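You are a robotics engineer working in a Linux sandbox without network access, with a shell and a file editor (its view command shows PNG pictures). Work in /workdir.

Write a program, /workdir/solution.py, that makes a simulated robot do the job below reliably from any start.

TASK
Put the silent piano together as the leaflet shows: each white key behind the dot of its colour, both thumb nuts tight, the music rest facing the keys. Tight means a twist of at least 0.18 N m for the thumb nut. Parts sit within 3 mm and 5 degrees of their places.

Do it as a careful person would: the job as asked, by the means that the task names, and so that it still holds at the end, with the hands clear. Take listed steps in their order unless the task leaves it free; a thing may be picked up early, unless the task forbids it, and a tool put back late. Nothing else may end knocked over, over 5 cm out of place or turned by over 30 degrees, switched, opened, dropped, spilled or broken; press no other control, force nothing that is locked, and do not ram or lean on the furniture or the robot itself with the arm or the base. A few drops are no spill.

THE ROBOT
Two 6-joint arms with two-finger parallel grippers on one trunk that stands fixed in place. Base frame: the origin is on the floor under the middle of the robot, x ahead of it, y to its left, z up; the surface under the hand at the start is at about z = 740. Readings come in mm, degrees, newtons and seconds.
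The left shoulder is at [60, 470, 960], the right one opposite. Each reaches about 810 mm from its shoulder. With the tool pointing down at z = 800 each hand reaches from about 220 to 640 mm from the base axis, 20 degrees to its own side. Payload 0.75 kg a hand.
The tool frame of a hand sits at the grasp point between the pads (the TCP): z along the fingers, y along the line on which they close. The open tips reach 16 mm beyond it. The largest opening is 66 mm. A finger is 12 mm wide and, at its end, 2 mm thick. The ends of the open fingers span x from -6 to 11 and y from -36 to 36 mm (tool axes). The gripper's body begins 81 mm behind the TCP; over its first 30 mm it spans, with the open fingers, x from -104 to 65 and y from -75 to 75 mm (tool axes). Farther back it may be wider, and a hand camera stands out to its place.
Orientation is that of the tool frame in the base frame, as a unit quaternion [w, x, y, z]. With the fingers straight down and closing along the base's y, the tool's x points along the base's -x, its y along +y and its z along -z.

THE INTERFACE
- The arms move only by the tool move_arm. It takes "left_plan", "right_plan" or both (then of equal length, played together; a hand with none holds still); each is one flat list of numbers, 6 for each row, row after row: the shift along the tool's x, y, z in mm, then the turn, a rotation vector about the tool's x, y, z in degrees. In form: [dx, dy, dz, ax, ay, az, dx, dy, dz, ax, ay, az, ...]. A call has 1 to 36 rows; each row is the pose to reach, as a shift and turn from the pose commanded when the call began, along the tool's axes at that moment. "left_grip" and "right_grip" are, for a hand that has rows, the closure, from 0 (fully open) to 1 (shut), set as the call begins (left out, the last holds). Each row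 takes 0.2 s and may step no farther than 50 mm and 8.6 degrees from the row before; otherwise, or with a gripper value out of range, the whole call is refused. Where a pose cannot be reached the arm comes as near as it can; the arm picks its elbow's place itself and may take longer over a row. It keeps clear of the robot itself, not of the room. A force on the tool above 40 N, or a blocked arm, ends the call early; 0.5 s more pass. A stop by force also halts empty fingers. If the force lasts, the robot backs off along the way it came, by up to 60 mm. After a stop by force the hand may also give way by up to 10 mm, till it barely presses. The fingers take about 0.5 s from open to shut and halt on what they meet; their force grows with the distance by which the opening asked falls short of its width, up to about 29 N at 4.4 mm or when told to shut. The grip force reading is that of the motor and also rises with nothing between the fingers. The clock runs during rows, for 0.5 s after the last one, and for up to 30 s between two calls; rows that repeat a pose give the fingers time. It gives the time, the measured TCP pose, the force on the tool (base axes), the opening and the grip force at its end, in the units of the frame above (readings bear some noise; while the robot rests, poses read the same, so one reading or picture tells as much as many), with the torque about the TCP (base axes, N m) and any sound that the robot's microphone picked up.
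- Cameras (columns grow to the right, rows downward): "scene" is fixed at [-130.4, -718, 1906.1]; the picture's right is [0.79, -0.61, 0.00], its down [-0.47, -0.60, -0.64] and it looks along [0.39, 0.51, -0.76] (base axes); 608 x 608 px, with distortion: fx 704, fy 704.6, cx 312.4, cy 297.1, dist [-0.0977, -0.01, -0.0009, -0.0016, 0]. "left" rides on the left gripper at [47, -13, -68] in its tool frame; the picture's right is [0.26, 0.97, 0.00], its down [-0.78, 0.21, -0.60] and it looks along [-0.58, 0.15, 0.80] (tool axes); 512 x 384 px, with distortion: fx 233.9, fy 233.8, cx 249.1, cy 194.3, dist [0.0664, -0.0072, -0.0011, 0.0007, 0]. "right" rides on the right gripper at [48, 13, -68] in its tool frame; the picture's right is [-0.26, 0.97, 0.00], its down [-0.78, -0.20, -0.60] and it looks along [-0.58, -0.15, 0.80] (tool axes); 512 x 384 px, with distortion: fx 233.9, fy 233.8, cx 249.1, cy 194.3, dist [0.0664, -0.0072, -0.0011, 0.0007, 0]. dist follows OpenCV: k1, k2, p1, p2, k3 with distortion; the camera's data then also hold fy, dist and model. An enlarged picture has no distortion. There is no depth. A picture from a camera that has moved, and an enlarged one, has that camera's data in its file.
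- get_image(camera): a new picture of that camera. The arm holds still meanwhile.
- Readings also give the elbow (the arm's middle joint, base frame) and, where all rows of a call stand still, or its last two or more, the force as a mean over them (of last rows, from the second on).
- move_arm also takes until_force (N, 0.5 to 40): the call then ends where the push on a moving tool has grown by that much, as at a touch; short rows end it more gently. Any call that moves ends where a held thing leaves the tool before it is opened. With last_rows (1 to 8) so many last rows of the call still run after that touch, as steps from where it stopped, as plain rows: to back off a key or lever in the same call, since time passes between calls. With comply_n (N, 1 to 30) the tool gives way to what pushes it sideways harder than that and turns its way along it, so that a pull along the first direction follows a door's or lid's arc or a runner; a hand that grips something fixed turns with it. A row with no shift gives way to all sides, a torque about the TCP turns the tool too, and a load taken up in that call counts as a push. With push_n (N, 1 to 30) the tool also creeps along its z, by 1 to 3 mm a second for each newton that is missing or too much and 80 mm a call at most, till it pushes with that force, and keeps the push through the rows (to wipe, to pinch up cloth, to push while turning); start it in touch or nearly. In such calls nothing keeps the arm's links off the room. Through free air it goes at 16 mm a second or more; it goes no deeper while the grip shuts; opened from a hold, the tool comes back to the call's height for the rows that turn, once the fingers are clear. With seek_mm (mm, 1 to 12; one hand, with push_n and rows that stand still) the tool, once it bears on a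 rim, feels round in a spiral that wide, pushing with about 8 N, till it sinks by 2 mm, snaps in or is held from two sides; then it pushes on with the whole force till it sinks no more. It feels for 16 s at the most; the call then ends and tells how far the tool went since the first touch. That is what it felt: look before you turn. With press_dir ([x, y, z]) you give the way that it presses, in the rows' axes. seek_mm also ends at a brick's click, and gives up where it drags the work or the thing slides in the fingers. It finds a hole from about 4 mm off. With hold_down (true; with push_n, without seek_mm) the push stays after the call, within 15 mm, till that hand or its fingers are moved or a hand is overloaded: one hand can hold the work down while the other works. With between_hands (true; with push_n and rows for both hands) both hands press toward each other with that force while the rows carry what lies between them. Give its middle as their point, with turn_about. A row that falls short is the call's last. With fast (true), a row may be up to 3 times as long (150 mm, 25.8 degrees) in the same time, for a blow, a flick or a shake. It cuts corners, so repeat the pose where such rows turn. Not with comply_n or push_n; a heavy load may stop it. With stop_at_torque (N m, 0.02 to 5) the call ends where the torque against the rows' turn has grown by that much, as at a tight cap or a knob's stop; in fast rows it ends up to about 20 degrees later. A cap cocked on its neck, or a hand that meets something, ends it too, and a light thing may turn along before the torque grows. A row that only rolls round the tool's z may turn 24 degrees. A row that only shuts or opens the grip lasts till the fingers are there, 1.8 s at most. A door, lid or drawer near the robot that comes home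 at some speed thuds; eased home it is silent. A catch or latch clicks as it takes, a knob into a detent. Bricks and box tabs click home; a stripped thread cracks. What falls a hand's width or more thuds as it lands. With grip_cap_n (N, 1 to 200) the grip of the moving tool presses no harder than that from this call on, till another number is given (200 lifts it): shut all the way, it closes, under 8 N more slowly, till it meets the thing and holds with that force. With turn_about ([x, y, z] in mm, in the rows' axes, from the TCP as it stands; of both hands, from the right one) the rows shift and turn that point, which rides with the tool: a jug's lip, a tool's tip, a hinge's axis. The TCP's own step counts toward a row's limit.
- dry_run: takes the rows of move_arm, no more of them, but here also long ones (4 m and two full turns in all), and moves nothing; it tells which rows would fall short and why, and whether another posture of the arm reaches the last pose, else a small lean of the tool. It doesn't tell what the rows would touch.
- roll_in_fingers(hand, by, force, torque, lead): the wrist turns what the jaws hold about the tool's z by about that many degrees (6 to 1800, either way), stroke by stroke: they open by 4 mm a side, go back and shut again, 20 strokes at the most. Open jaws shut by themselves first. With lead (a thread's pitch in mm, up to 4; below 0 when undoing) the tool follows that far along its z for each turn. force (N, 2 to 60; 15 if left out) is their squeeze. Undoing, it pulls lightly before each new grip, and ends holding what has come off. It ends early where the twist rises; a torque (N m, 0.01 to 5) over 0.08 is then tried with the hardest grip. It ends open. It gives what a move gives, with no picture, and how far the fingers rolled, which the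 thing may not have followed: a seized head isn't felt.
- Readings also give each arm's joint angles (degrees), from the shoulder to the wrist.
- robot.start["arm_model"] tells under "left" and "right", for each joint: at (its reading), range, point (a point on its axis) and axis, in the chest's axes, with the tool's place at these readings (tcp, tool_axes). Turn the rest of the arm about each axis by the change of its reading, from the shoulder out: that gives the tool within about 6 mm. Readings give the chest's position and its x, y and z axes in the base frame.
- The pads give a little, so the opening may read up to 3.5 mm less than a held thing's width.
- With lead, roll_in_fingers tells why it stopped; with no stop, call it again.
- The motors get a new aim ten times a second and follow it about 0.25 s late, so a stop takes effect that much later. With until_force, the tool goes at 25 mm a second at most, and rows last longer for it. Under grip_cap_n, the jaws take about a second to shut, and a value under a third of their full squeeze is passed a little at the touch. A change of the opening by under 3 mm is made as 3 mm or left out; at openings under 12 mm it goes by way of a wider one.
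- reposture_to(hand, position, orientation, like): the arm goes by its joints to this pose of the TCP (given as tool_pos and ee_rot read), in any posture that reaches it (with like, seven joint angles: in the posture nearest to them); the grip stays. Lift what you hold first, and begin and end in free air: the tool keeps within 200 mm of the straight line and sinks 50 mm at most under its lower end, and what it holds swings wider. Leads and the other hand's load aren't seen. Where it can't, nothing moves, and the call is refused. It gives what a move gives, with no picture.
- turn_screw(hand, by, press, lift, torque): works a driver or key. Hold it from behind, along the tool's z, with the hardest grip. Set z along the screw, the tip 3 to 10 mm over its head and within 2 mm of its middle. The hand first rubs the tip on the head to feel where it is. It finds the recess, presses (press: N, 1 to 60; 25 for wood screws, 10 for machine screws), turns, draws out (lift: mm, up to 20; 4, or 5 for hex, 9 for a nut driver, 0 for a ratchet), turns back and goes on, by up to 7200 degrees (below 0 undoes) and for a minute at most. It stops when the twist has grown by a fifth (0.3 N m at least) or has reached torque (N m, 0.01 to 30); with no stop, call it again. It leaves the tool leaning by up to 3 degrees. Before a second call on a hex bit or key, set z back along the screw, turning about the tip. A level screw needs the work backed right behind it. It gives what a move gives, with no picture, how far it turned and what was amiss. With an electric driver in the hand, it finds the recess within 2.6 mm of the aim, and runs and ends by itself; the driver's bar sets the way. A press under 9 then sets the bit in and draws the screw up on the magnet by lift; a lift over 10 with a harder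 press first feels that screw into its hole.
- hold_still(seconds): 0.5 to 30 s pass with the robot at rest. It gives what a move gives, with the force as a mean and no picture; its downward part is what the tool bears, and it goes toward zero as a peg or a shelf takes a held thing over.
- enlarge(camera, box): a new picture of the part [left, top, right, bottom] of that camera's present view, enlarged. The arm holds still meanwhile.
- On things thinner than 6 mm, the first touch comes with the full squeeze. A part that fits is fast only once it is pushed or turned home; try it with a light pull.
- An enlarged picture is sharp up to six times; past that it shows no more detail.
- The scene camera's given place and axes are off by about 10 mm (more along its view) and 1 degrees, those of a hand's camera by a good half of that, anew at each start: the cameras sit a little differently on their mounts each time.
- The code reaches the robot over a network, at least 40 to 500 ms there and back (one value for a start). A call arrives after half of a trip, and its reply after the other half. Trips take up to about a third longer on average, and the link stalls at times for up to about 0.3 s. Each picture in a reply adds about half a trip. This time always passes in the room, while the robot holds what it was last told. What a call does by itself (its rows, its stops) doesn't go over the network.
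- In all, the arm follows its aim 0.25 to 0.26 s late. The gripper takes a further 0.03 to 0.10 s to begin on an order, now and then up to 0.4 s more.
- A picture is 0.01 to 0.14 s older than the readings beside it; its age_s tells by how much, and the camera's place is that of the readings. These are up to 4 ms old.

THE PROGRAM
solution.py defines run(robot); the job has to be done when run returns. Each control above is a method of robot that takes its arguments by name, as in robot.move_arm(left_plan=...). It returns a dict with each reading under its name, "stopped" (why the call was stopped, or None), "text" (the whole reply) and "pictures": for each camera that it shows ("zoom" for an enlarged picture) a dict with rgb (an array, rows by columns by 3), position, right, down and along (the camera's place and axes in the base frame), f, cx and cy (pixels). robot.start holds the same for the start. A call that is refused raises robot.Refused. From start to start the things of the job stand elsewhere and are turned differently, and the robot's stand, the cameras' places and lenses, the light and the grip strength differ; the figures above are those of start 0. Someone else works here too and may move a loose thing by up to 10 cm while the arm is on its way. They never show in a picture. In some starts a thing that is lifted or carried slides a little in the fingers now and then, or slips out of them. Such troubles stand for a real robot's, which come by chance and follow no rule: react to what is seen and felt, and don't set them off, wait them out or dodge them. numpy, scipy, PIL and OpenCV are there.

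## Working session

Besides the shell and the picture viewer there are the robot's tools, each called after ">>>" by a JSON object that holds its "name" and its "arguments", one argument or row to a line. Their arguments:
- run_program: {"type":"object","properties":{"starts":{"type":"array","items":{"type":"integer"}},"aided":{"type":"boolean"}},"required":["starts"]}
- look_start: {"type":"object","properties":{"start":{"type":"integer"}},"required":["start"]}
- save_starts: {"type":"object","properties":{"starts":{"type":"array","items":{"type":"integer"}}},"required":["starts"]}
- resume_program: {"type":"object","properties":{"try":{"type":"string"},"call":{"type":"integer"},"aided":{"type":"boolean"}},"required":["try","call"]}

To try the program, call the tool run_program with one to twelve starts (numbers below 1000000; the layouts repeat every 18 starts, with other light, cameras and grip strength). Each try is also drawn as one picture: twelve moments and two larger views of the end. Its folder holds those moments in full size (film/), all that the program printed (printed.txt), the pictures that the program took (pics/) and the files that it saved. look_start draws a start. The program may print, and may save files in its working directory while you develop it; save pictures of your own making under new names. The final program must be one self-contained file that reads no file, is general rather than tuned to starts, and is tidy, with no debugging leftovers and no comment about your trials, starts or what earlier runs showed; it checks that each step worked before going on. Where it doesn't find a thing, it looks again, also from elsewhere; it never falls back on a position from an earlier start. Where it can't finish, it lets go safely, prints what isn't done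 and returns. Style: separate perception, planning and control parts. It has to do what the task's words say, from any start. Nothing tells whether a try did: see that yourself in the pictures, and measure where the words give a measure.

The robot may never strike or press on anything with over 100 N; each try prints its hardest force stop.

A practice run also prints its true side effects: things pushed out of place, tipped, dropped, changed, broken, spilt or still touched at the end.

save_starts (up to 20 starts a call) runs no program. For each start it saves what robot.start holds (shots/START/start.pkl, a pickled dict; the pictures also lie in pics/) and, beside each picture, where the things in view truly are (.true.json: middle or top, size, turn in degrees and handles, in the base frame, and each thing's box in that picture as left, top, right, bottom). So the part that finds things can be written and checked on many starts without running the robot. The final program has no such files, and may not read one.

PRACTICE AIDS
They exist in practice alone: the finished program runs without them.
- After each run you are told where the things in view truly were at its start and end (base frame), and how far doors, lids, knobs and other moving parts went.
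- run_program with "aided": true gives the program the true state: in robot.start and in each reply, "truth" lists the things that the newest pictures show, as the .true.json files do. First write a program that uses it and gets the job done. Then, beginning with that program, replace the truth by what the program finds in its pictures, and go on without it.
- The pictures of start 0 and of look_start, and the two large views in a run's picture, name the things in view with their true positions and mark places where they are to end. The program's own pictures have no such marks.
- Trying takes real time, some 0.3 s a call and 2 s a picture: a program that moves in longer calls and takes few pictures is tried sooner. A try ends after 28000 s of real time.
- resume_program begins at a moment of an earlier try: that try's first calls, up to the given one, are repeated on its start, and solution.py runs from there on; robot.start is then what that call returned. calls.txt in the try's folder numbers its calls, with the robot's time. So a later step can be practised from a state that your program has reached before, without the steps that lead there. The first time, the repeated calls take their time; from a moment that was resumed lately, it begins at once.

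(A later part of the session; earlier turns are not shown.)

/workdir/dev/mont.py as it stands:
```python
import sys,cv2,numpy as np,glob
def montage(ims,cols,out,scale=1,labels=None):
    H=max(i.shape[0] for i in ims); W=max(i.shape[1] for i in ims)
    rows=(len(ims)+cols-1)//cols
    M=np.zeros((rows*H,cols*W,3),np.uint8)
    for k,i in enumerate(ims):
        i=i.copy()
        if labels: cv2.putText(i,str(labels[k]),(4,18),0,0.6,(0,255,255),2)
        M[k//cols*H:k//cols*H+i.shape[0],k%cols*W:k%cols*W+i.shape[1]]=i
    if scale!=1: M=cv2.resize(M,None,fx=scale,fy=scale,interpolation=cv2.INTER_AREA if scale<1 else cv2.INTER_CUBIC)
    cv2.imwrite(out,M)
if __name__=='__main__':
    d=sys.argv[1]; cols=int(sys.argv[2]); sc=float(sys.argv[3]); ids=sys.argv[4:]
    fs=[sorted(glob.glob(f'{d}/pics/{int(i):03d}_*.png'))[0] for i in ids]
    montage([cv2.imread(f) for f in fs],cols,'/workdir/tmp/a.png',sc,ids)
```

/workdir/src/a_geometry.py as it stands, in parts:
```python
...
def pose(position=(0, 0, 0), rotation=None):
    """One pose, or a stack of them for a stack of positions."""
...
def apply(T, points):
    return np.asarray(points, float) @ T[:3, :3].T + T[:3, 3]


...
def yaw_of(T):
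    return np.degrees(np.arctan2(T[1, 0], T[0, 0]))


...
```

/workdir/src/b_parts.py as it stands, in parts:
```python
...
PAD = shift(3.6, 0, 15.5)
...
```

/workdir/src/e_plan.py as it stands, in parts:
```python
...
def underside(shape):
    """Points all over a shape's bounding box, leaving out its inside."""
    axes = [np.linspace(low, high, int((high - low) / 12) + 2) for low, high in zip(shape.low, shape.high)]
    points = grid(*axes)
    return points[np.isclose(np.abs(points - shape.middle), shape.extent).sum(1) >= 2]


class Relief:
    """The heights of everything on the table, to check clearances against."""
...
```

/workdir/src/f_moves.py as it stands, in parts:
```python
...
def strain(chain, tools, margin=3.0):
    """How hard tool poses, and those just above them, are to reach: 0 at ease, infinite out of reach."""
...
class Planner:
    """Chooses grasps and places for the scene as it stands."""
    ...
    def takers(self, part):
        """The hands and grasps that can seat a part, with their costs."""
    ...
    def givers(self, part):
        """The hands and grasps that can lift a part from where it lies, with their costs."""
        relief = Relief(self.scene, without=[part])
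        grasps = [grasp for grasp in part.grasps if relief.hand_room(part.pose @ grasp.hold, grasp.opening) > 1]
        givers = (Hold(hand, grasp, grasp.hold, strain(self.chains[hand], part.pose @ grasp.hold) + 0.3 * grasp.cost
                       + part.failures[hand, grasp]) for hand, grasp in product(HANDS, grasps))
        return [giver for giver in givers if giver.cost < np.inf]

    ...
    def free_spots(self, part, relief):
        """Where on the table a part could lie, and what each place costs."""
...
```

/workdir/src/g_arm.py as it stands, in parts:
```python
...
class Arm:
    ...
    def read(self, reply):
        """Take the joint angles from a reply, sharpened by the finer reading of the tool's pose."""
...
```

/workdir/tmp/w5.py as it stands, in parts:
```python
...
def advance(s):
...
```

```bash
cd /workdir; cat src/i_job.py; cat dev/trace.py
```

```text
# ======================================================================
# Control: turning a thumb nut
# ======================================================================

class Screwing:
    """Turns a nut down its stud, stroke by stroke. The hand swings about the stud, so it may lean to reach it."""

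    TWIST = 0.28
    PITCH, THREAD_START = 1.0, 6.5
    CLEAR = NUT_SIZE + 10
    HOP = 7.0

    def __init__(self, scene, arm, nut, seat):
        self.scene, self.arm, self.nut, self.seat = scene, arm, nut, seat
        self.hold = turn("z", yaw_of(arm.tool() @ inverse(nut.grasp.hold))) @ nut.grasp.hold
        self.home = apply(scene.bed.pose @ seat.pose, (0, 0, 0))
        low, high = stroke_range(arm.chain, Relief(scene), pose(self.home), self.hold)
        self.stroke = np.clip((high - low) // 30 * 30, 30, 300)
        self.end = min(low + (high - low - self.stroke) / 2, max(low, -LEAST_STROKE))
        self.height, self.correction, self.pull = self.THREAD_START, np.zeros(3), np.zeros(3)

    def grip_point(self):
        return (self.arm.tool() @ inverse(self.hold))[:3, 3]

    def angle(self):
        return self.end - 30 + (yaw_of(self.arm.tool() @ inverse(self.hold)) - self.end + 30) % 360

    def tool_at(self, point, angle):
        return pose(point) @ turn("z", angle) @ self.hold

    def swing(self, centre, by, move, fast, **options):
        """Swing the hand about the upright through `centre`; it shifts by `move` early on."""
        start = pose(-centre) @ self.arm.goal()
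        fractions = np.linspace(0, 1, int(abs(by) / (24 if fast else 8)) + 2)[1:]
        self.arm.sweep([pose(centre + move * min(3 * f, 1)) @ turn("z", f * by) @ start for f in fractions], fast=fast, **options)

    def twist(self, centre, by, move, fast=False):
        """Turn the nut clockwise; tells whether the twist grew to the set amount."""
        try:
            self.swing(centre, by, move + UP * self.PITCH * by / 360, fast, stop_at_torque=self.TWIST)
        except Stopped as stop:
            return "torque" in str(stop)
        return False

    def check_on_stud(self):
        """Make sure, before letting go, that the held nut has the stud in its bore."""
        picture = self.arm.picture()
        self.scene.measure_hold(picture, self.nut)
        self.scene.follow_bed(picture)
        offset = self.seat.offsets(self.scene.bed.pose, self.nut.pose)[0]
        if np.hypot(*offset[:2]) > 1.5 or offset[2] > self.seat.depth + 0.3:
            raise Trouble("the thumb nut didn't go on its stud")

    def start(self):
        """Set the held nut, which hovers over the stud, on the thread and give it a first stroke."""
        arm, nut = self.arm, self.nut
        height = self.seat.offsets(self.scene.bed.pose, arm.tool() @ nut.in_hand)[0, 2]
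        arm.rise(self.THREAD_START - 2.5 - height, 2.0)
        self.check_on_stud()
        centre = (arm.goal() @ nut.in_hand)[:3, 3]
        self.twist(centre, self.end, np.zeros(3))
        try:
            self.check_on_stud()
        except Trouble:
            self.swing(centre, -self.angle(), np.zeros(3), fast=False)
            raise
        nut.holder, nut.stud = None, self.seat

    def sight(self):
        height = self.scene.height_on_stud(self.arm.picture(), self.nut, self.height)
        if height is None:
            raise Trouble("the thumb nut doesn't show on its stud")
        self.height = max((self.height + height) / 2, 0.0)

    def nut_point(self):
        return apply(self.scene.bed.pose @ self.seat.pose, self.height * UP)

    def hover(self):
        """The posture from which the work can be taken up again."""
        return self.arm.chain.joints(self.tool_at(self.nut_point() + HOVER * UP, self.end + self.stroke))

    def regrip(self):
        """Swing back with open fingers and take the nut anew, learning how far the arm lands off."""
        arm, start = self.arm, self.end + self.stroke
        arm.grip(self.CLEAR)
        if start - self.angle() > 5:
            self.swing(self.grip_point(), start - self.angle(), self.HOP * UP, fast=self.nut.grasp.tilt == 0)
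        for allowed in (2.0, 2.5, 3.5):
            point = self.nut_point()
            arm.ease(self.tool_at(point + self.correction, start), self.HOP)
            self.correction = np.clip(self.correction - 0.5 * (self.grip_point() - point), -4, 4)
            self.sight()
            if np.abs(self.grip_point() - self.nut_point()).max() < allowed:
                return arm.grip(0.0)
        raise Trouble("the fingers didn't get around the thumb nut")

    def tighten(self):
        """Go on until the nut is down and has stopped the hand, by its twist, three strokes running."""
        arm, bed, stops = self.arm, self.scene.bed, 0
        for _ in range(int(3600 / self.stroke) + 8):
            self.regrip()
            if abs(arm.opening - NUT_SIZE + 1) > 2.5:
                raise Trouble("the fingers didn't close on the thumb nut")
            before, angle = self.grip_point(), self.angle()
            far_to_go = self.nut.grasp.tilt == 0 and self.height > 1.5 + self.PITCH * self.stroke / 360
            centre = (arm.goal() @ inverse(self.hold))[:3, 3]
            stops = stops + 1 if self.twist(centre, -self.stroke, self.pull, far_to_go) else 0
            dragged, lead = self.grip_point() - before, self.PITCH * (angle - self.angle()) / 360
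            if not stops:
                homeward = np.clip((self.home - self.nut_point()) * (0.2, 0.2, 0), -1, 1)
                self.pull = np.clip(self.pull + 0.5 * (homeward - lead * UP - dragged), -4, 4)
                bed.pose = shift(*dragged[:2] / 2) @ bed.pose
            self.height = max(self.height - lead, 0.0)
            if stops >= 3 and self.height < 1.5:
                return
        raise Trouble("the thumb nut doesn't get tight")


# ======================================================================
# Control: handling the parts
# ======================================================================

class Job(Rig):
    """Fits the parts one after the other, checking each move by sight."""

    CAPTURE = {"white": 1.1, "black": 1.0, "rail": 1.2, "nut": 0.8, "rest": 1.1}
    SEATED = 2.5

    def __init__(self, robot):
        super().__init__(robot)
        self.screwing = None

    def fetch(self, pick):
        """Take a part from the table and see how it lies in the fingers."""
        scene, part, grasp, arm = self.scene, pick.part, pick.grasp, self.arms[pick.hand]
        planned = part.pose
        part.failures[pick.hand, grasp] += 1
        self.travel(arm, arm.chain.joints(raised(planned @ grasp.hold, HOVER)), grasp.opening)
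        scene.confirm(arm.picture(), part)
        if gap(planned, part.pose)[0] > 6:
            raise Trouble(f"the {part.name} has moved")
        tool = part.pose @ grasp.hold
        arm.ease(tool, 25.0)
        if gap(arm.tool(), tool)[0] > 2.2:
            arm.ease(pose(np.clip(0.6 * (tool - arm.tool())[:3, 3], -2, 2)) @ tool, 14.0)
        if gap(arm.tool(), tool)[0] > 4.0:
            raise Trouble(f"the fingers didn't get down beside the {part.name}")
        arm.grip(0.0)
        if not -4.5 < arm.opening - grasp.width < 2.5:
            arm.grip(grasp.opening)
            raise Trouble(f"the fingers didn't close on the {part.name}")
        lift = 16.0 if part.flat() else HOVER
        part.holder, part.grasp, part.last_pose, part.misses = arm.hand, grasp, part.pose, 0
        part.in_hand = inverse(arm.tool()) @ part.pose
        part.in_hand[1, 3] -= (part.in_hand @ grasp.hold)[1, 3]
        part.failures[pick.hand, grasp] -= 1
        arm.rise(lift)
        scene.measure_hold(arm.picture(), part)

    def let_go(self, arm, part):
        part.pose, part.holder = arm.tool() @ part.in_hand, None
        arm.grip(part.grasp.release)
        arm.rise(HOVER)

    def set_down(self, part, spot):
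        arm = self.arms[part.holder]
        part.failures[arm.hand, part.grasp] += part.misses
        part.relays += 1
        self.travel(arm, arm.chain.joints(raised(spot, 14.0) @ inverse(part.in_hand)))
        arm.slide(raised(spot, -1.0) @ inverse(part.in_hand), 4.0)
        self.let_go(arm, part)
        part.pose = level(part.pose)
        self.scene.confirm(arm.picture(), part)

    def sight_on_bed(self, arm, part):
        picture = arm.picture()
        self.scene.measure_hold(picture, part)
        self.scene.follow_bed(picture)

    def align(self, arm, part, seat):
        """Bring a part's holes just above their pins."""
        bed, tolerance, correction = self.scene.bed, self.CAPTURE[part.kind], np.zeros(3)

        def miss():
            offsets = seat.offsets(bed.pose, arm.tool() @ part.in_hand)
            return max(np.linalg.norm(offsets[:, :2], axis=1).max(), np.abs(offsets[:, 2] - seat.depth - 4).max() / 3)

        for attempt in range(3):
            for again in range(4):
                tool = raised(seat.nearest(bed.pose, arm.tool() @ part.in_hand), seat.depth + 4) @ inverse(part.in_hand)
                arm.ease(pose(correction) @ tool, 20.0 if part.kind == "black" else 12.0)
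                if miss() < tolerance * (1 + 0.1 * again):
                    break
                correction += 0.25 * np.clip((tool - arm.tool())[:3, 3], -2, 2)
            self.sight_on_bed(arm, part)
            if miss() < tolerance * (1.3 + 0.3 * attempt):
                return
        raise Trouble(f"the {part.name} doesn't come over its pins")

    def insert(self, part, delivery):
        """Lower the held part over its pins and leave it there."""
        scene, seat, arm = self.scene, delivery.seat, self.arms[part.holder]
        part.misses += 1
        self.travel(arm, arm.chain.joints(raised(delivery.pose, seat.depth + 18) @ inverse(part.in_hand)))
        self.sight_on_bed(arm, part)
        self.align(arm, part, seat)
        if part.kind == "nut":
            self.screwing = Screwing(scene, arm, part, seat)
            self.screwing.start()
            return self.finish_nut()
        arm.rise(delivery.lift - seat.depth - 4, 3.5)
        scene.measure_hold(arm.picture(), part)
        offsets = seat.offsets(scene.bed.pose, part.pose)
        if offsets[:, 2].max() > seat.depth - 4 or np.abs(offsets[:, :2]).max() > 5.0:
            raise Trouble(f"the {part.name} didn't go over its pins")
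        self.let_go(arm, part)
        self.settle(arm, part, seat)

    def height_in_seat(self, arm, part, seat):
        """How high a part stands on its pins, seen from where the hand is or else from farther off."""
        height = self.scene.above_seat(arm.picture(), part, seat)
        for picture in self.views_of(part.shape, part.pose, 2) if height is None else ():
            height = self.scene.above_seat(picture, part, seat)
            if height is not None:
                break
        if height is None or height > seat.depth - 3:
            raise Trouble(f"the {part.name} isn't on its pins")
        return height

    def settle(self, arm, part, seat):
        """See that a part has sunk to its seat, and press it home with shut fingers if it hasn't."""
        for presses in range(3):
            height = self.height_in_seat(arm, part, seat)
            if height < self.SEATED + presses:
                return self.scene.join(part, seat)
            tips = apply(part.grasp.hold @ PAD, (0, 0, 0))
            to_top = 1e3 * (1 - cast([(part.shape, np.eye(4))], tips + 1e3 * UP, -1e3 * UP[None])[0][0])
            tool = raised(seat.nearest(self.scene.bed.pose, part.pose) @ part.grasp.hold, to_top)
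            self.travel(arm, arm.chain.joints(raised(tool, height + 18)))
            arm.grip(0.0)
            arm.ease(tool, height + 8)
            arm.rise(25.0, **arm.closure(part.grasp.opening))
        raise Trouble(f"the {part.name} doesn't sink to its seat")

    def finish_nut(self):
        arm, nut = self.screwing.arm, self.screwing.nut
        self.screwing.tighten()
        arm.grip(Screwing.CLEAR)
        arm.rise(HOVER)
        self.scene.join(nut, nut.stud)

    def resume_nut(self):
        """Go back to a nut that was left on its stud, if it is still there."""
        scene, screwing, nut = self.scene, self.screwing, self.screwing.nut
        self.travel(screwing.arm, screwing.hover(), Screwing.CLEAR)
        if scene.height_on_stud(screwing.arm.picture(), nut, screwing.height) is None:
            nut.stud = None
            nut.lose()
            raise Trouble("the thumb nut has come off its stud")
        self.finish_nut()

    def step(self, parts):
        """One move toward seating one of the parts."""
        scene = self.scene
        if scene.held() is None:
            if scene.bed.pose is None or all(part.pose is None for part in parts):
                self.search()
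            if scene.bed.pose is None or all(part.pose is None for part in parts):
                raise Trouble(f"the {(scene.bed if scene.bed.pose is None else parts[0]).name} is not to be seen")
            if any(part.stud for part in parts):
                return self.resume_nut()
            pick = Planner(scene).next_pick([part for part in parts if part.pose is not None])
            self.fetch(pick)
            if pick.spot is not None:
                return self.set_down(pick.part, pick.spot)
        part = scene.held()
        delivery = Delivery(level(part.last_pose), None, 0.0) if scene.bed.pose is None else Planner(scene).delivery(part)
        if delivery.seat is None:
            self.set_down(part, delivery.pose)
        else:
            self.insert(part, delivery)

    def recover(self):
        """Get clear of the work after a setback, and look for what it has made go missing."""
        scene, part = self.scene, self.scene.held()
        if part is not None:
            arm = self.arms[part.holder]
            arm.grip(0.0)
            if abs(arm.opening - part.grasp.width + 1) > 3.5:
                part.pose = arm.tool() @ part.in_hand
                part.lose()
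        elif self.screwing and self.screwing.nut.stud:
            self.screwing.arm.grip(Screwing.CLEAR)
        for arm in self.arms.values():
            if arm.tool()[2, 3] < TABLE_Z + 170:
                arm.rise(30.0)
        if scene.held() is None:
            self.search(most=6)

    def unseated(self, kind):
        return [part for part in self.scene.parts if part.kind == kind and part.seat is None]

    def fit_all(self, kind):
        """Seat all parts of a kind, retrying after setbacks."""
        setbacks = 0
        for _ in range(12 + 6 * len(self.unseated(kind))):
            try:
                self.step(self.unseated(kind))
                setbacks = 0
            except Trouble:
                setbacks += 1
                if setbacks > 8:
                    raise
                with suppress(Trouble):
                    self.recover()
            if not self.unseated(kind):
                return
        raise Trouble(f"the {self.unseated(kind)[0].name} doesn't get to its place")

    def withdraw(self):
        """Put down whatever is still held and take the hands clear."""
        with suppress(Trouble):
            self.recover()
        part = self.scene.held()
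        if part is not None:
            with suppress(Trouble):
                self.set_down(part, level(part.last_pose))
        for arm in sorted(self.arms.values(), key=lambda arm: abs(arm.tool()[1, 3])):
            with suppress(Trouble):
                self.park(arm)


def run(robot):
    job = Job(robot)
    try:
        job.survey()
        for kind in STEPS:
            job.fit_all(kind)
    except (Trouble, robot.Refused) as trouble:
        left = Counter(part.name for kind in STEPS for part in job.unseated(kind))
        print(f"Stopped: {trouble}. Not fitted: {', '.join(f'{count} x {name}' for name, count in left.items())}.")
    else:
        print("The piano is put together.")
    job.withdraw()


# ---------------------------------------------------------------- development only
import pickle, time, traceback, os
np.set_printoptions(precision=2, suppress=True, linewidth=200)
LOG = {'calls': [], 'pics': [], 'notes': []}
NOTES = open('notes.txt', 'w')
def note(*a): print('[%d %.0f]' % (len(LOG['calls']), LOG.get('clock', 0)), *a, file=NOTES, flush=True)
class Spy:
    def __init__(s, r): s.r = r; s.start = r.start; s.Refused = r.Refused
    def __getattr__(s, n):
        def f(**kw):
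            rep = getattr(s.r, n)(**kw)
            LOG['calls'].append((n, kw, {k: v for k, v in rep.items() if k != 'pictures'})); LOG['clock'] = rep.get('clock', LOG.get('clock', 0))
            if n == 'enlarge': LOG['pics'].append(dict(rep['pictures']['zoom'], hand=kw['camera'], call=len(LOG['calls']), truth=rep.get('truth')))
            elif n != 'get_image':
                lines = [t for t in rep['text'].split('\n') if not t.startswith(('left_', 'right_', 'chest', 'clock')) and 'joints allow' not in t and t.strip()]
                if rep.get('stopped') or 'reach' in rep['text'] or n not in ('move_arm', 'reposture_to') or 'sound' in rep['text'] or 'heard' in rep['text']: note(n, rep.get('stopped'), lines)
            return rep
        return f
_picture = Arm.picture
def picture(self, *a, **k):
    p = _picture(self, *a, **k); p.number = len(LOG['pics']) - 1
    LOG['pics'][-1].update(q=p.q, opening=p.opening, gain=COLOURS[TABLE] / np.median(self.table_colours or [COLOURS[TABLE]], axis=0), parts=snapshot(JOB[0])); return p
Arm.picture = picture
JOB = []
def snapshot(job):
    sc = job.scene
    return [(p.name, p.pose, p.holder, p.in_hand, None if p.seat is None else sc.seats.index(p.seat), None if p.grasp is None else p.grasps.index(p.grasp)) for p in sc.parts]
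def state(job):
    return dict(chains={h: (a.chain.shoulder, a.chain.mount, a.chain.errors.copy()) for h, a in job.arms.items()},
                parts=snapshot(job), learned={h: a.learned.copy() for h, a in job.arms.items()},
                colours={h: list(a.table_colours) for h, a in job.arms.items()}, table=None if job.scene.table is None else (job.scene.table.inland, job.scene.table.heights))
def traced(cls, name, before=None, after=None):
    f = getattr(cls, name)
    def g(self, *a, **k):
        b = before(self, *a, **k) if before else None
        try: r = f(self, *a, **k)
        except Trouble as e:
            if not getattr(e, 'noted', 0): e.noted = 1; note('TROUBLE in', name, e)
            raise
        if after: after(self, b, r, *a, **k)
        return r
    setattr(cls, name, g)
def gdesc(part, g):
    tip = (g.hold @ PAD)[:3, 3]; return '%.0f,%.0f/%d yaw%.0f' % (tip[0], tip[1], g.tilt, yaw_of(g.hold))
traced(Job, 'fetch', lambda s, pk: note('FETCH', pk.part.name, pk.hand, gdesc(pk.part, pk.grasp), 'cost %.1f' % pk.cost, 'at', pk.part.pose[:2, 3], '' if pk.spot is None else 'relay to %s' % pk.spot[:2, 3]))
traced(Job, 'insert', lambda s, p, d: note('INSERT', p.name, d.seat.pose[:3, 3], 'lift %.1f' % d.lift, 'q', s.arms[p.holder].chain.joints(d.pose @ inverse(p.in_hand)).round()))
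traced(Job, 'set_down', lambda s, p, T: note('SET DOWN', p.name, T[:2, 3]))
traced(Job, 'step')
traced(Rig, 'look_from', None, lambda s, b, r, arm, q: note('look', arm.hand, 'pic', r.number, 'doubt %.2f' % s.scene.calibration.doubt(arm.hand), 'missing', [p.name[:5] for p in s.scene.missing()] if len(s.scene.missing()) < 6 else len(s.scene.missing())))
traced(Arm, 'ease', None, lambda s, b, r, T, *a: note('  ease', to_vector(pose(-T[:3, 3]) @ s.tool() @ pose(rotation=T[:3, :3].T)), 'dq', s.q - s.chain.joints(T), s.direction.astype(int)))
traced(Arm, 'grip', None, lambda s, b, r, o, **k: note('  grip', o, '->', s.opening))
FITS = []
traced(Scene, 'refit', None, lambda s, b, r, *a: FITS.append('-' if r is None else 'n%d s%.2f d%.2f' % (r.count, r.share, r.doubt())))
def fits(): t = ' '.join(FITS); FITS.clear(); return t
traced(Scene, 'confirm', lambda s, pic, p: p.pose, lambda s, b, r, pic, p: note('  confirm', p.name, 'pic', pic.number, to_vector(inverse(b) @ p.pose), fits()))
traced(Scene, 'measure_hold', lambda s, pic, p: p.in_hand, lambda s, b, r, pic, p: note('  hold pic', pic.number, to_vector(inverse(b) @ p.in_hand), fits()))
traced(Scene, 'above_seat', None, lambda s, b, r, pic, p, seat: note('  above_seat pic', pic.number, r, seat.offsets(s.bed.pose, p.pose).ravel(), fits()))
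def _off(s, b, r, arm, p):
    seat = min(s.scene.open_seats(p), key=lambda seat: np.abs(seat.offsets(s.scene.bed.pose, p.pose)[:, :2]).max()); note('  offsets', seat.offsets(s.scene.bed.pose, p.pose).ravel())
traced(Job, 'sight_on_bed', None, _off)
def run(robot):
    t0, c0 = time.time(), time.process_time(); spy = Spy(robot); job = Job(spy); job.robot = spy; JOB.append(job)
    try: main(job)
    except Exception: print(traceback.format_exc()[-700:]); note(traceback.format_exc())
    finally:
        LOG['state'] = state(job); LOG['start'] = dict(robot.start); pickle.dump(LOG, open('log.pkl', 'wb'))
        print('real %.0f cpu %.0f pics %d' % (time.time() - t0, time.process_time() - c0, len(LOG['pics'])))
def restore(job, S):
    sc = job.scene
    for h, a in job.arms.items():
        a.chain.shoulder, a.chain.mount, a.chain.errors = S['chains'][h][0], S['chains'][h][1], S['chains'][h][2].copy(); a.table_colours = list(S['colours'][h]); a.learned = S['learned'][h].copy()
    for p, (n, T, holder, in_hand, seat, grasp) in zip(sc.parts, S['parts']):
        p.pose, p.last_pose, p.holder, p.in_hand, p.grasp = T, T, holder, in_hand, None if grasp is None else p.grasps[grasp]
        if seat is not None: sc.join(p, sc.seats[seat])
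    t = sc.table = TableMap.__new__(TableMap); t.inland, t.heights = S['table']
def surveyed(job):
    key = '/workdir/cache/%s.pkl' % '_'.join('%.1f' % v for v in job.robot.start['pictures']['scene']['position'])
    if os.path.exists(key):
        restore(job, pickle.load(open(key, 'rb')))
        for a in job.arms.values(): a.grip(66.0); job.lenses[a.hand] = a.picture()
    else:
        job.survey(); LOG['surveyed'] = (key, state(job))
def zoom(arm,P,size):
    C=arm.chain.camera(arm.q); X=apply(inverse(C),P); u=X[:2]/X[2]*234+[249,194]; w=np.clip(size/X[2]*234/2,45,250)
    u=np.clip(u,[w,w*.75],[512-w,384-w*.75]); return arm.picture([u[0]-w,u[1]-w*.75,u[0]+w,u[1]+w*.75])
```

```bash
cd /workdir; cat tmp/u10.py; cat tmp/w5.py; cat dev/lib.py; cat tmp/v4.py tmp/m1.py; ls runs; ls runs/013*; du -sh runs; df -h /workdir | tail -1
```

```text
exec(open('/workdir/dev/lib.py').read())
def oracle(s,rng=None):
    ch={'left':Chain((60,470,960)),'right':Chain((60,-470,960))}; sc=Scene(ch); tr=json.load(open(f'shots/{s}/pics/000_scene.true.json'))['things']
    TP=lambda t,P:shift(*t['centre'][:2],740)@turn('z',t['yaw'])@shift(*-P.shape.middle[:2],0); bl=[t for t in tr if t['name']=='black key']; k=0
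    for P in sc.parts:
        if P.kind=='nut': continue
        ts=[bl.pop()] if P.kind=='black' and bl else [t for t in tr if t['name'][:3]==P.name[:3] and t['name'][-3:]==P.name[-3:] and P.kind!='black']
        if ts: P.pose=TP(ts[0],P)
        else: print('no truth',P.name); P.seat=sc.open_seats(P)[-1]; P.pose=np.eye(4)
    b=sc.bed.pose; edge=190 if min(t['centre'][0] for t in tr)<270 else 240 if min(t['centre'][0] for t in tr)<320 else 290
    for P,dy in zip([P for P in sc.parts if P.kind=='nut'],(-75,-178)):
        P.pose=shift(edge+42,b[1,3]+dy,740)
        while any(o is not P and o.pose is not None and o.covers(P.pose[:3,3],22) for o in sc.parts): P.pose=shift(0,-20,0)@P.pose
    t=sc.table=TableMap.__new__(TableMap); C=t.CELLS; t.inland=np.minimum(C[:,0]-edge,720-np.abs(C[:,1])).reshape(len(t.XS),-1)
    t.heights=(np.clip((C[:,0]-b[0,3]-165)*4,0,300)*(np.abs(C[:,1]-b[1,3])<215)).reshape(len(t.XS),-1).astype(np.float32)
    return sc
if __name__=='__main__':
  for s in map(int,sys.argv[1:]):
    sc=oracle(s); out=[]; t0=time.process_time(); n=0
    try:
      for kind in STEPS:
        while (parts:=[p for p in sc.parts if p.kind==kind and p.seat is None]):
            n+=1
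            if n>45: raise Trouble('loop')
            pk=Planner(sc).next_pick(parts); P=pk.part; g=pk.grasp; c=sc.chains[pk.hand]; q0=c.joints(P.pose@g.hold)
            P.holder,P.grasp,P.in_hand,P.last_pose=pk.hand,g,inverse(g.hold),P.pose; pl=Planner(sc); d=pl.delivery(P) if pk.spot is None else Delivery(pk.spot,None,0)
            q1=c.joints(raised(d.pose,(d.seat.depth if d.seat else 0)+12)@g.hold); r=route(c,pl.relief,q0,q1,g.width,P)
            tip=(g.hold@PAD)[:3,3]; out.append('%s%s:%s%d/%d%s %.1f e%d%s'%(P.name[:3] if P.kind!='nut' else 'nut','' if d.seat else '*',pk.hand[0],tip[1] if P.kind in('white','black') else tip[0],g.tilt,'f' if g.hold[1,0]<0 and P.kind in('white','black') else '',pk.cost,min(q0[2],q1[2]),' NOROUTE' if r is None else ''))
            P.holder=None; P.pose=d.pose; P.relays+=d.seat is None
            if d.seat: sc.join(P,d.seat)
    except Trouble as e: out.append('TROUBLE %s'%e)
    print(s,np.round(sc.bed.pose[:2,3]),'%.0fs'%(time.process_time()-t0),n,' | '.join(o for o in out if os.environ.get('ALL') or 'NOROUTE' in o or 'TROUBLE' in o or o.startswith(('nut','mus'))),flush=True)
src=open('tmp/u10.py').read(); exec(src[:src.index("if __name__")])
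def advance(s):
    sc=oracle(s)
    for kind in STEPS:
        while (parts:=[p for p in sc.parts if p.kind==kind and p.seat is None]):
            try: pk=Planner(sc).next_pick(parts)
            except Trouble as e: return sc,parts
            P=pk.part; g=pk.grasp
            P.holder,P.grasp,P.in_hand,P.last_pose=pk.hand,g,inverse(g.hold),P.pose; pl=Planner(sc); d=pl.delivery(P) if pk.spot is None else Delivery(pk.spot,None,0)
            P.holder=None; P.pose=d.pose; P.relays+=d.seat is None
            if d.seat: sc.join(P,d.seat)
for s in map(int,sys.argv[1:]):
    sc,parts=advance(s); pl=Planner(sc); print(s,'bed',sc.bed.pose[:2,3],yaw_of(sc.bed.pose))
    for P in parts:
        tk,gv=pl.takers(P),pl.givers(P)
        print(P.name,P.pose[:2,3],yaw_of(P.pose),'seat',[ (sc.bed.pose@x.pose)[:2,3] for x in sc.open_seats(P)])
        print(' takers',len(tk),sorted({(t.hand,t.grasp.tilt) for t in tk})); print(' givers',len(gv),sorted({(t.hand,t.grasp.tilt) for t in gv}))
        print(' spots',len(pl.free_spots(P,Relief(sc,[P]))[0]))
import os; os.environ["OMP_NUM_THREADS"]=os.environ["OPENBLAS_NUM_THREADS"]="1"
import sys,json,glob,pickle,time; sys.path.insert(0,'/workdir/dev')
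for f in sorted(glob.glob('/workdir/src/*.py')): exec(compile(open(f).read(),f,'exec'))
from mont import montage
np.set_printoptions(precision=2,suppress=True,linewidth=200)
def camT(p): return pose(p['position'],orthonormal(np.array([p['right'],p['down'],p['along']]).T))
def read(r,h):
    q=r[h+'_ee_rot']; return pose(r[h+'_tool_pos'],Rotation.from_quat([q[1],q[2],q[3],q[0]]).as_matrix())
def overlay(pic,bodies,sc=1,reach=1.5):
    im=cv2.resize(np.clip(pic.rgb,0,255).astype(np.uint8)[...,::-1],None,fx=sc,fy=sc,interpolation=cv2.INTER_CUBIC)
    for k,(shape,T) in enumerate(bodies):
        e=Edges(pic,shape,T,bodies[:k]+bodies[k+1:])
        if not len(e.ids): continue
        e.search(T,reach*max(1,pic.f/400)); uv=pic.pixels_of(apply(T,e.points)); m=np.full(len(uv),9.); m[e.found]=np.abs(e.misses(T)[0])
        for q,mm,f in zip(uv,m,e.found): cv2.circle(im,tuple(np.round((q+.5)*sc-.5).astype(int).tolist()),1,(0,255,0) if mm<.7 else (0,255,255) if f else (0,0,255),-1)
    return im
def load(run):
    L=pickle.load(open(run+'/log.pkl','rb')); ch={}
    for h,(s,m,e) in L['state']['chains'].items(): ch[h]=Chain(s,m); ch[h].errors=e.copy()
    def pic(n,margin=4):
        d=L['pics'][n]; p=Picture(d,d['hand'],d['q'],d['opening'],d['gain']); p.place(ch[d['hand']],margin); p.number=n; return p
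    return L,ch,pic
def tri(obs):
    A=np.zeros((3,3)); b=np.zeros(3); R=[]
    for p,uv in obs:
        d=unit(p.rays(np.array(uv,float))); M=np.eye(3)-np.outer(d,d); A+=M; b+=M@p.pose[:3,3]; R.append((M,p.pose[:3,3]))
    X=np.linalg.solve(A,b); return X,max(np.linalg.norm(M@(X-o)) for M,o in R)
def ortho(p,T,z,xr,yr,res=0.2):
    xs,ys=np.arange(*xr,res),np.arange(*yr,res)[::-1]; P=np.stack([*np.meshgrid(xs,ys),np.full((len(ys),len(xs)),z)],-1)
    uv=p.pixels_of(apply(T,P)).astype(np.float32); return cv2.remap(np.clip(p.rgb,0,255).astype(np.uint8)[...,::-1],uv[...,0],uv[...,1],cv2.INTER_CUBIC)
def wire(p,bodies,sc=1,im=None):
    im=cv2.resize(np.clip(p.rgb,0,255).astype(np.uint8)[...,::-1],None,fx=sc,fy=sc,interpolation=cv2.INTER_CUBIC) if im is None else im
    for shape,T in bodies:
        for q in p.pixels_of(apply(T,shape.points)):
            if np.abs(q).max()<3000: cv2.circle(im,tuple(np.round((q+.5)*sc-.5).astype(int).tolist()),0,(0,255,0),-1)
    return im
_SC=[]; _BED={}
def scene_at(L,ch,n,fresh=False):
    if not _SC or fresh: _SC[:]=[Scene(ch)]
    sc=_SC[0]; sc.chains=ch; rows=L['pics'][n]['parts'] if n is not None else L['state']['parts']
    for p,(nm,T,holder,in_hand,seat,grasp) in zip(sc.parts,rows):
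        p.pose,p.last_pose,p.holder,p.in_hand,p.grasp=T,T,holder,in_hand,None if grasp is None or grasp>=len(p.grasps) else p.grasps[grasp]
        p.seat=None if seat is None else sc.seats[seat]
    key=tuple(r[4] for r in rows)
    if key not in _BED: sc.join(sc.bed,None); _BED[key]=(sc.bed.shape,sc.bed.template)
    sc.bed.shape,sc.bed.template=_BED[key]
    if L['state']['table'] is not None: t=sc.table=TableMap.__new__(TableMap); t.inland,t.heights=L['state']['table']
    return sc
exec(open('/workdir/dev/lib.py').read())
ims=[]
for a in sys.argv[1:]:
    run,n=a.split(':'); n=int(n); L,ch,pic=load('runs/'+run); sc=scene_at(L,ch,n); p=pic(n); P=sc.held()
    if P:
        try: sc.measure_hold(p,P)
        except Trouble as e: print(a,e); P.pose=ch[P.holder].tool(p.q)@P.in_hand
    im=overlay(p,sc.bodies(),1.4); cs,_=cv2.findContours(cv2.resize(p.blind.astype(np.uint8),None,fx=1.4,fy=1.4),cv2.RETR_LIST,cv2.CHAIN_APPROX_SIMPLE); cv2.drawContours(im,cs,-1,(255,0,255),1); ims.append(im)
if len(ims)%2: ims.append(ims[0]*0)
cv2.imwrite('tmp/v.png',np.vstack([np.hstack(ims[i:i+2]) for i in range(0,len(ims),2)]))
import pickle,sys,cv2,numpy as np
ims=[]
for a in sys.argv[1:]:
    run,ns=a.split(':'); L=pickle.load(open('runs/%s/log.pkl'%run,'rb'))
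    for n in ns.split(','):
        im=cv2.resize(np.ascontiguousarray(L['pics'][int(n)]['rgb'][...,::-1]),(480,360),interpolation=cv2.INTER_AREA); cv2.putText(im,'%s:%s'%(run,n),(5,18),0,0.55,(0,255,255),1); ims.append(im)
while len(ims)%3: ims.append(ims[0]*0)
cv2.imwrite('tmp/v.png',np.vstack([np.hstack(ims[i:i+3]) for i in range(0,len(ims),3)])); print('ok')
002_start1
003_start0
004_start3
005_start3
006_start3
007_start0
007_start7
008_start0
008_start3
008_start6
008_start7
009_start0
009_start3
010_start0
010_start3
010_start7
010_start9
011_start0
011_start3
011_start9
012_start0
012_start3
012_start7
012_start9
013_start0
013_start3
013_start7
013_start9
runs/013_start0:
calls.txt
film
film.png
log.pkl
notes.txt
pics
printed.txt
solution.py

runs/013_start3:
calls.txt
film
film.png
log.pkl
notes.txt
pics
printed.txt
solution.py

runs/013_start7:
calls.txt
film
film.png
log.pkl
notes.txt
pics
printed.txt
solution.py

runs/013_start9:
calls.txt
film
film.png
log.pkl
notes.txt
pics
printed.txt
solution.py
882M	runs
/dev/vda        252G  2.9G   79G   4% /
```

```bash
cd /workdir; cat > tmp/w6.py <<'EOF'
src=open('tmp/w5.py').read(); exec(src[:src.index("for s in map")])
sc,parts=advance(int(sys.argv[1])); pl=Planner(sc); P=parts[0]
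tk,gv=pl.takers(P),pl.givers(P); rel=Relief(sc,[P]); spots,costs=pl.free_spots(P,rel)
print('bed',sc.bed.pose[:2,3],yaw_of(sc.bed.pose),P.name,P.pose[:2,3],yaw_of(P.pose))
d=lambda w:(w.hand[0],int((w.grasp.hold@PAD)[1,3]),w.grasp.tilt,int(yaw_of(w.grasp.hold)))
print('givers',[d(w) for w in gv]); print('takers',[d(w) for w in tk])
if gv:
  give,take=(np.array([strain(sc.chains[w.hand],spots@w.hold)+w.cost for w in ways]) for ways in (gv,tk))
  print(len(spots),np.isfinite(give.min(0)).sum(),np.isfinite(take.min(0)).sum(),np.isfinite(give.min(0)+take.min(0)).sum())
im=cv2.cvtColor(np.clip(rel.near*4,0,255).astype(np.uint8),cv2.COLOR_GRAY2BGR)
if gv:
  for T,g,t in zip(spots,give.min(0),take.min(0)):
    m=apply(T,P.shape.middle); cv2.circle(im,(int(m[1]+850),int(m[0]-100)),3,(255*int(np.isfinite(g)),60,255*int(np.isfinite(t))),-1)
m=apply(P.pose,underside(P.shape))
for x in m: cv2.circle(im,(int(x[1]+850),int(x[0]-100)),2,(0,255,0),-1)
cv2.imwrite('tmp/v.png',im[::-1,::-1][150:,200:1500]); print('ok')
EOF
python3 tmp/w6.py 2
```

```text
bed [487.  10.] -89.0 pink key [640.5 230.2] -89.0
givers [('l', -68, 0, 90), ('l', -68, 12, 90), ('l', -68, 22, 90), ('l', -68, 30, 90), ('l', -68, 38, 90), ('l', -68, -25, -90), ('l', -68, -12, -90), ('l', -52, 0, 90), ('l', -52, 12, 90), ('l', -52, 22, 90), ('l', -52, 30, 90), ('l', -52, 38, 90), ('l', -52, -25, -90), ('l', -52, -12, -90), ('l', -36, 12, 90), ('l', -36, 22, 90), ('l', -36, 30, 90), ('l', -36, 38, 90), ('l', -36, -25, -90), ('l', -20, 12, 90), ('l', -20, 22, 90), ('l', -20, 30, 90), ('l', -20, 38, 90), ('l', -20, -25, -90), ('l', -100, 0, 90), ('l', -100, 22, 90), ('l', -100, 35, 90), ('l', -100, -25, -90), ('l', -100, 0, -90)]
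takers [('r', -68, -12, 90), ('r', -68, 0, 90), ('r', -68, 12, 90), ('r', -68, 22, 90), ('r', -68, 30, 90), ('r', -68, 38, 90), ('r', -68, -25, -90), ('r', -68, -12, -90), ('r', -68, 0, -90), ('r', -68, 12, -90), ('r', -52, -12, 90), ('r', -52, 0, 90), ('r', -52, 12, 90), ('r', -52, 22, 90), ('r', -52, 30, 90), ('r', -52, 38, 90), ('r', -52, -25, -90), ('r', -52, -12, -90), ('r', -52, 0, -90), ('r', -36, 0, 90), ('r', -36, 12, 90), ('r', -36, 22, 90), ('r', -36, 30, 90), ('r', -36, 38, 90), ('r', -36, -25, -90), ('r', -36, -12, -90), ('r', -36, 0, -90), ('r', -20, 0, 90), ('r', -20, 12, 90), ('r', -20, 22, 90), ('r', -20, 30, 90), ('r', -20, 38, 90), ('r', -20, -25, -90), ('r', -20, -12, -90), ('r', -20, 0, -90), ('r', -100, -25, 90), ('r', -100, 0, 90), ('r', -100, 22, 90), ('r', -100, 35, 90), ('r', -100, -25, -90), ('r', -100, 0, -90), ('r', -100, 22, -90)]
608 530 31 0
ok
```

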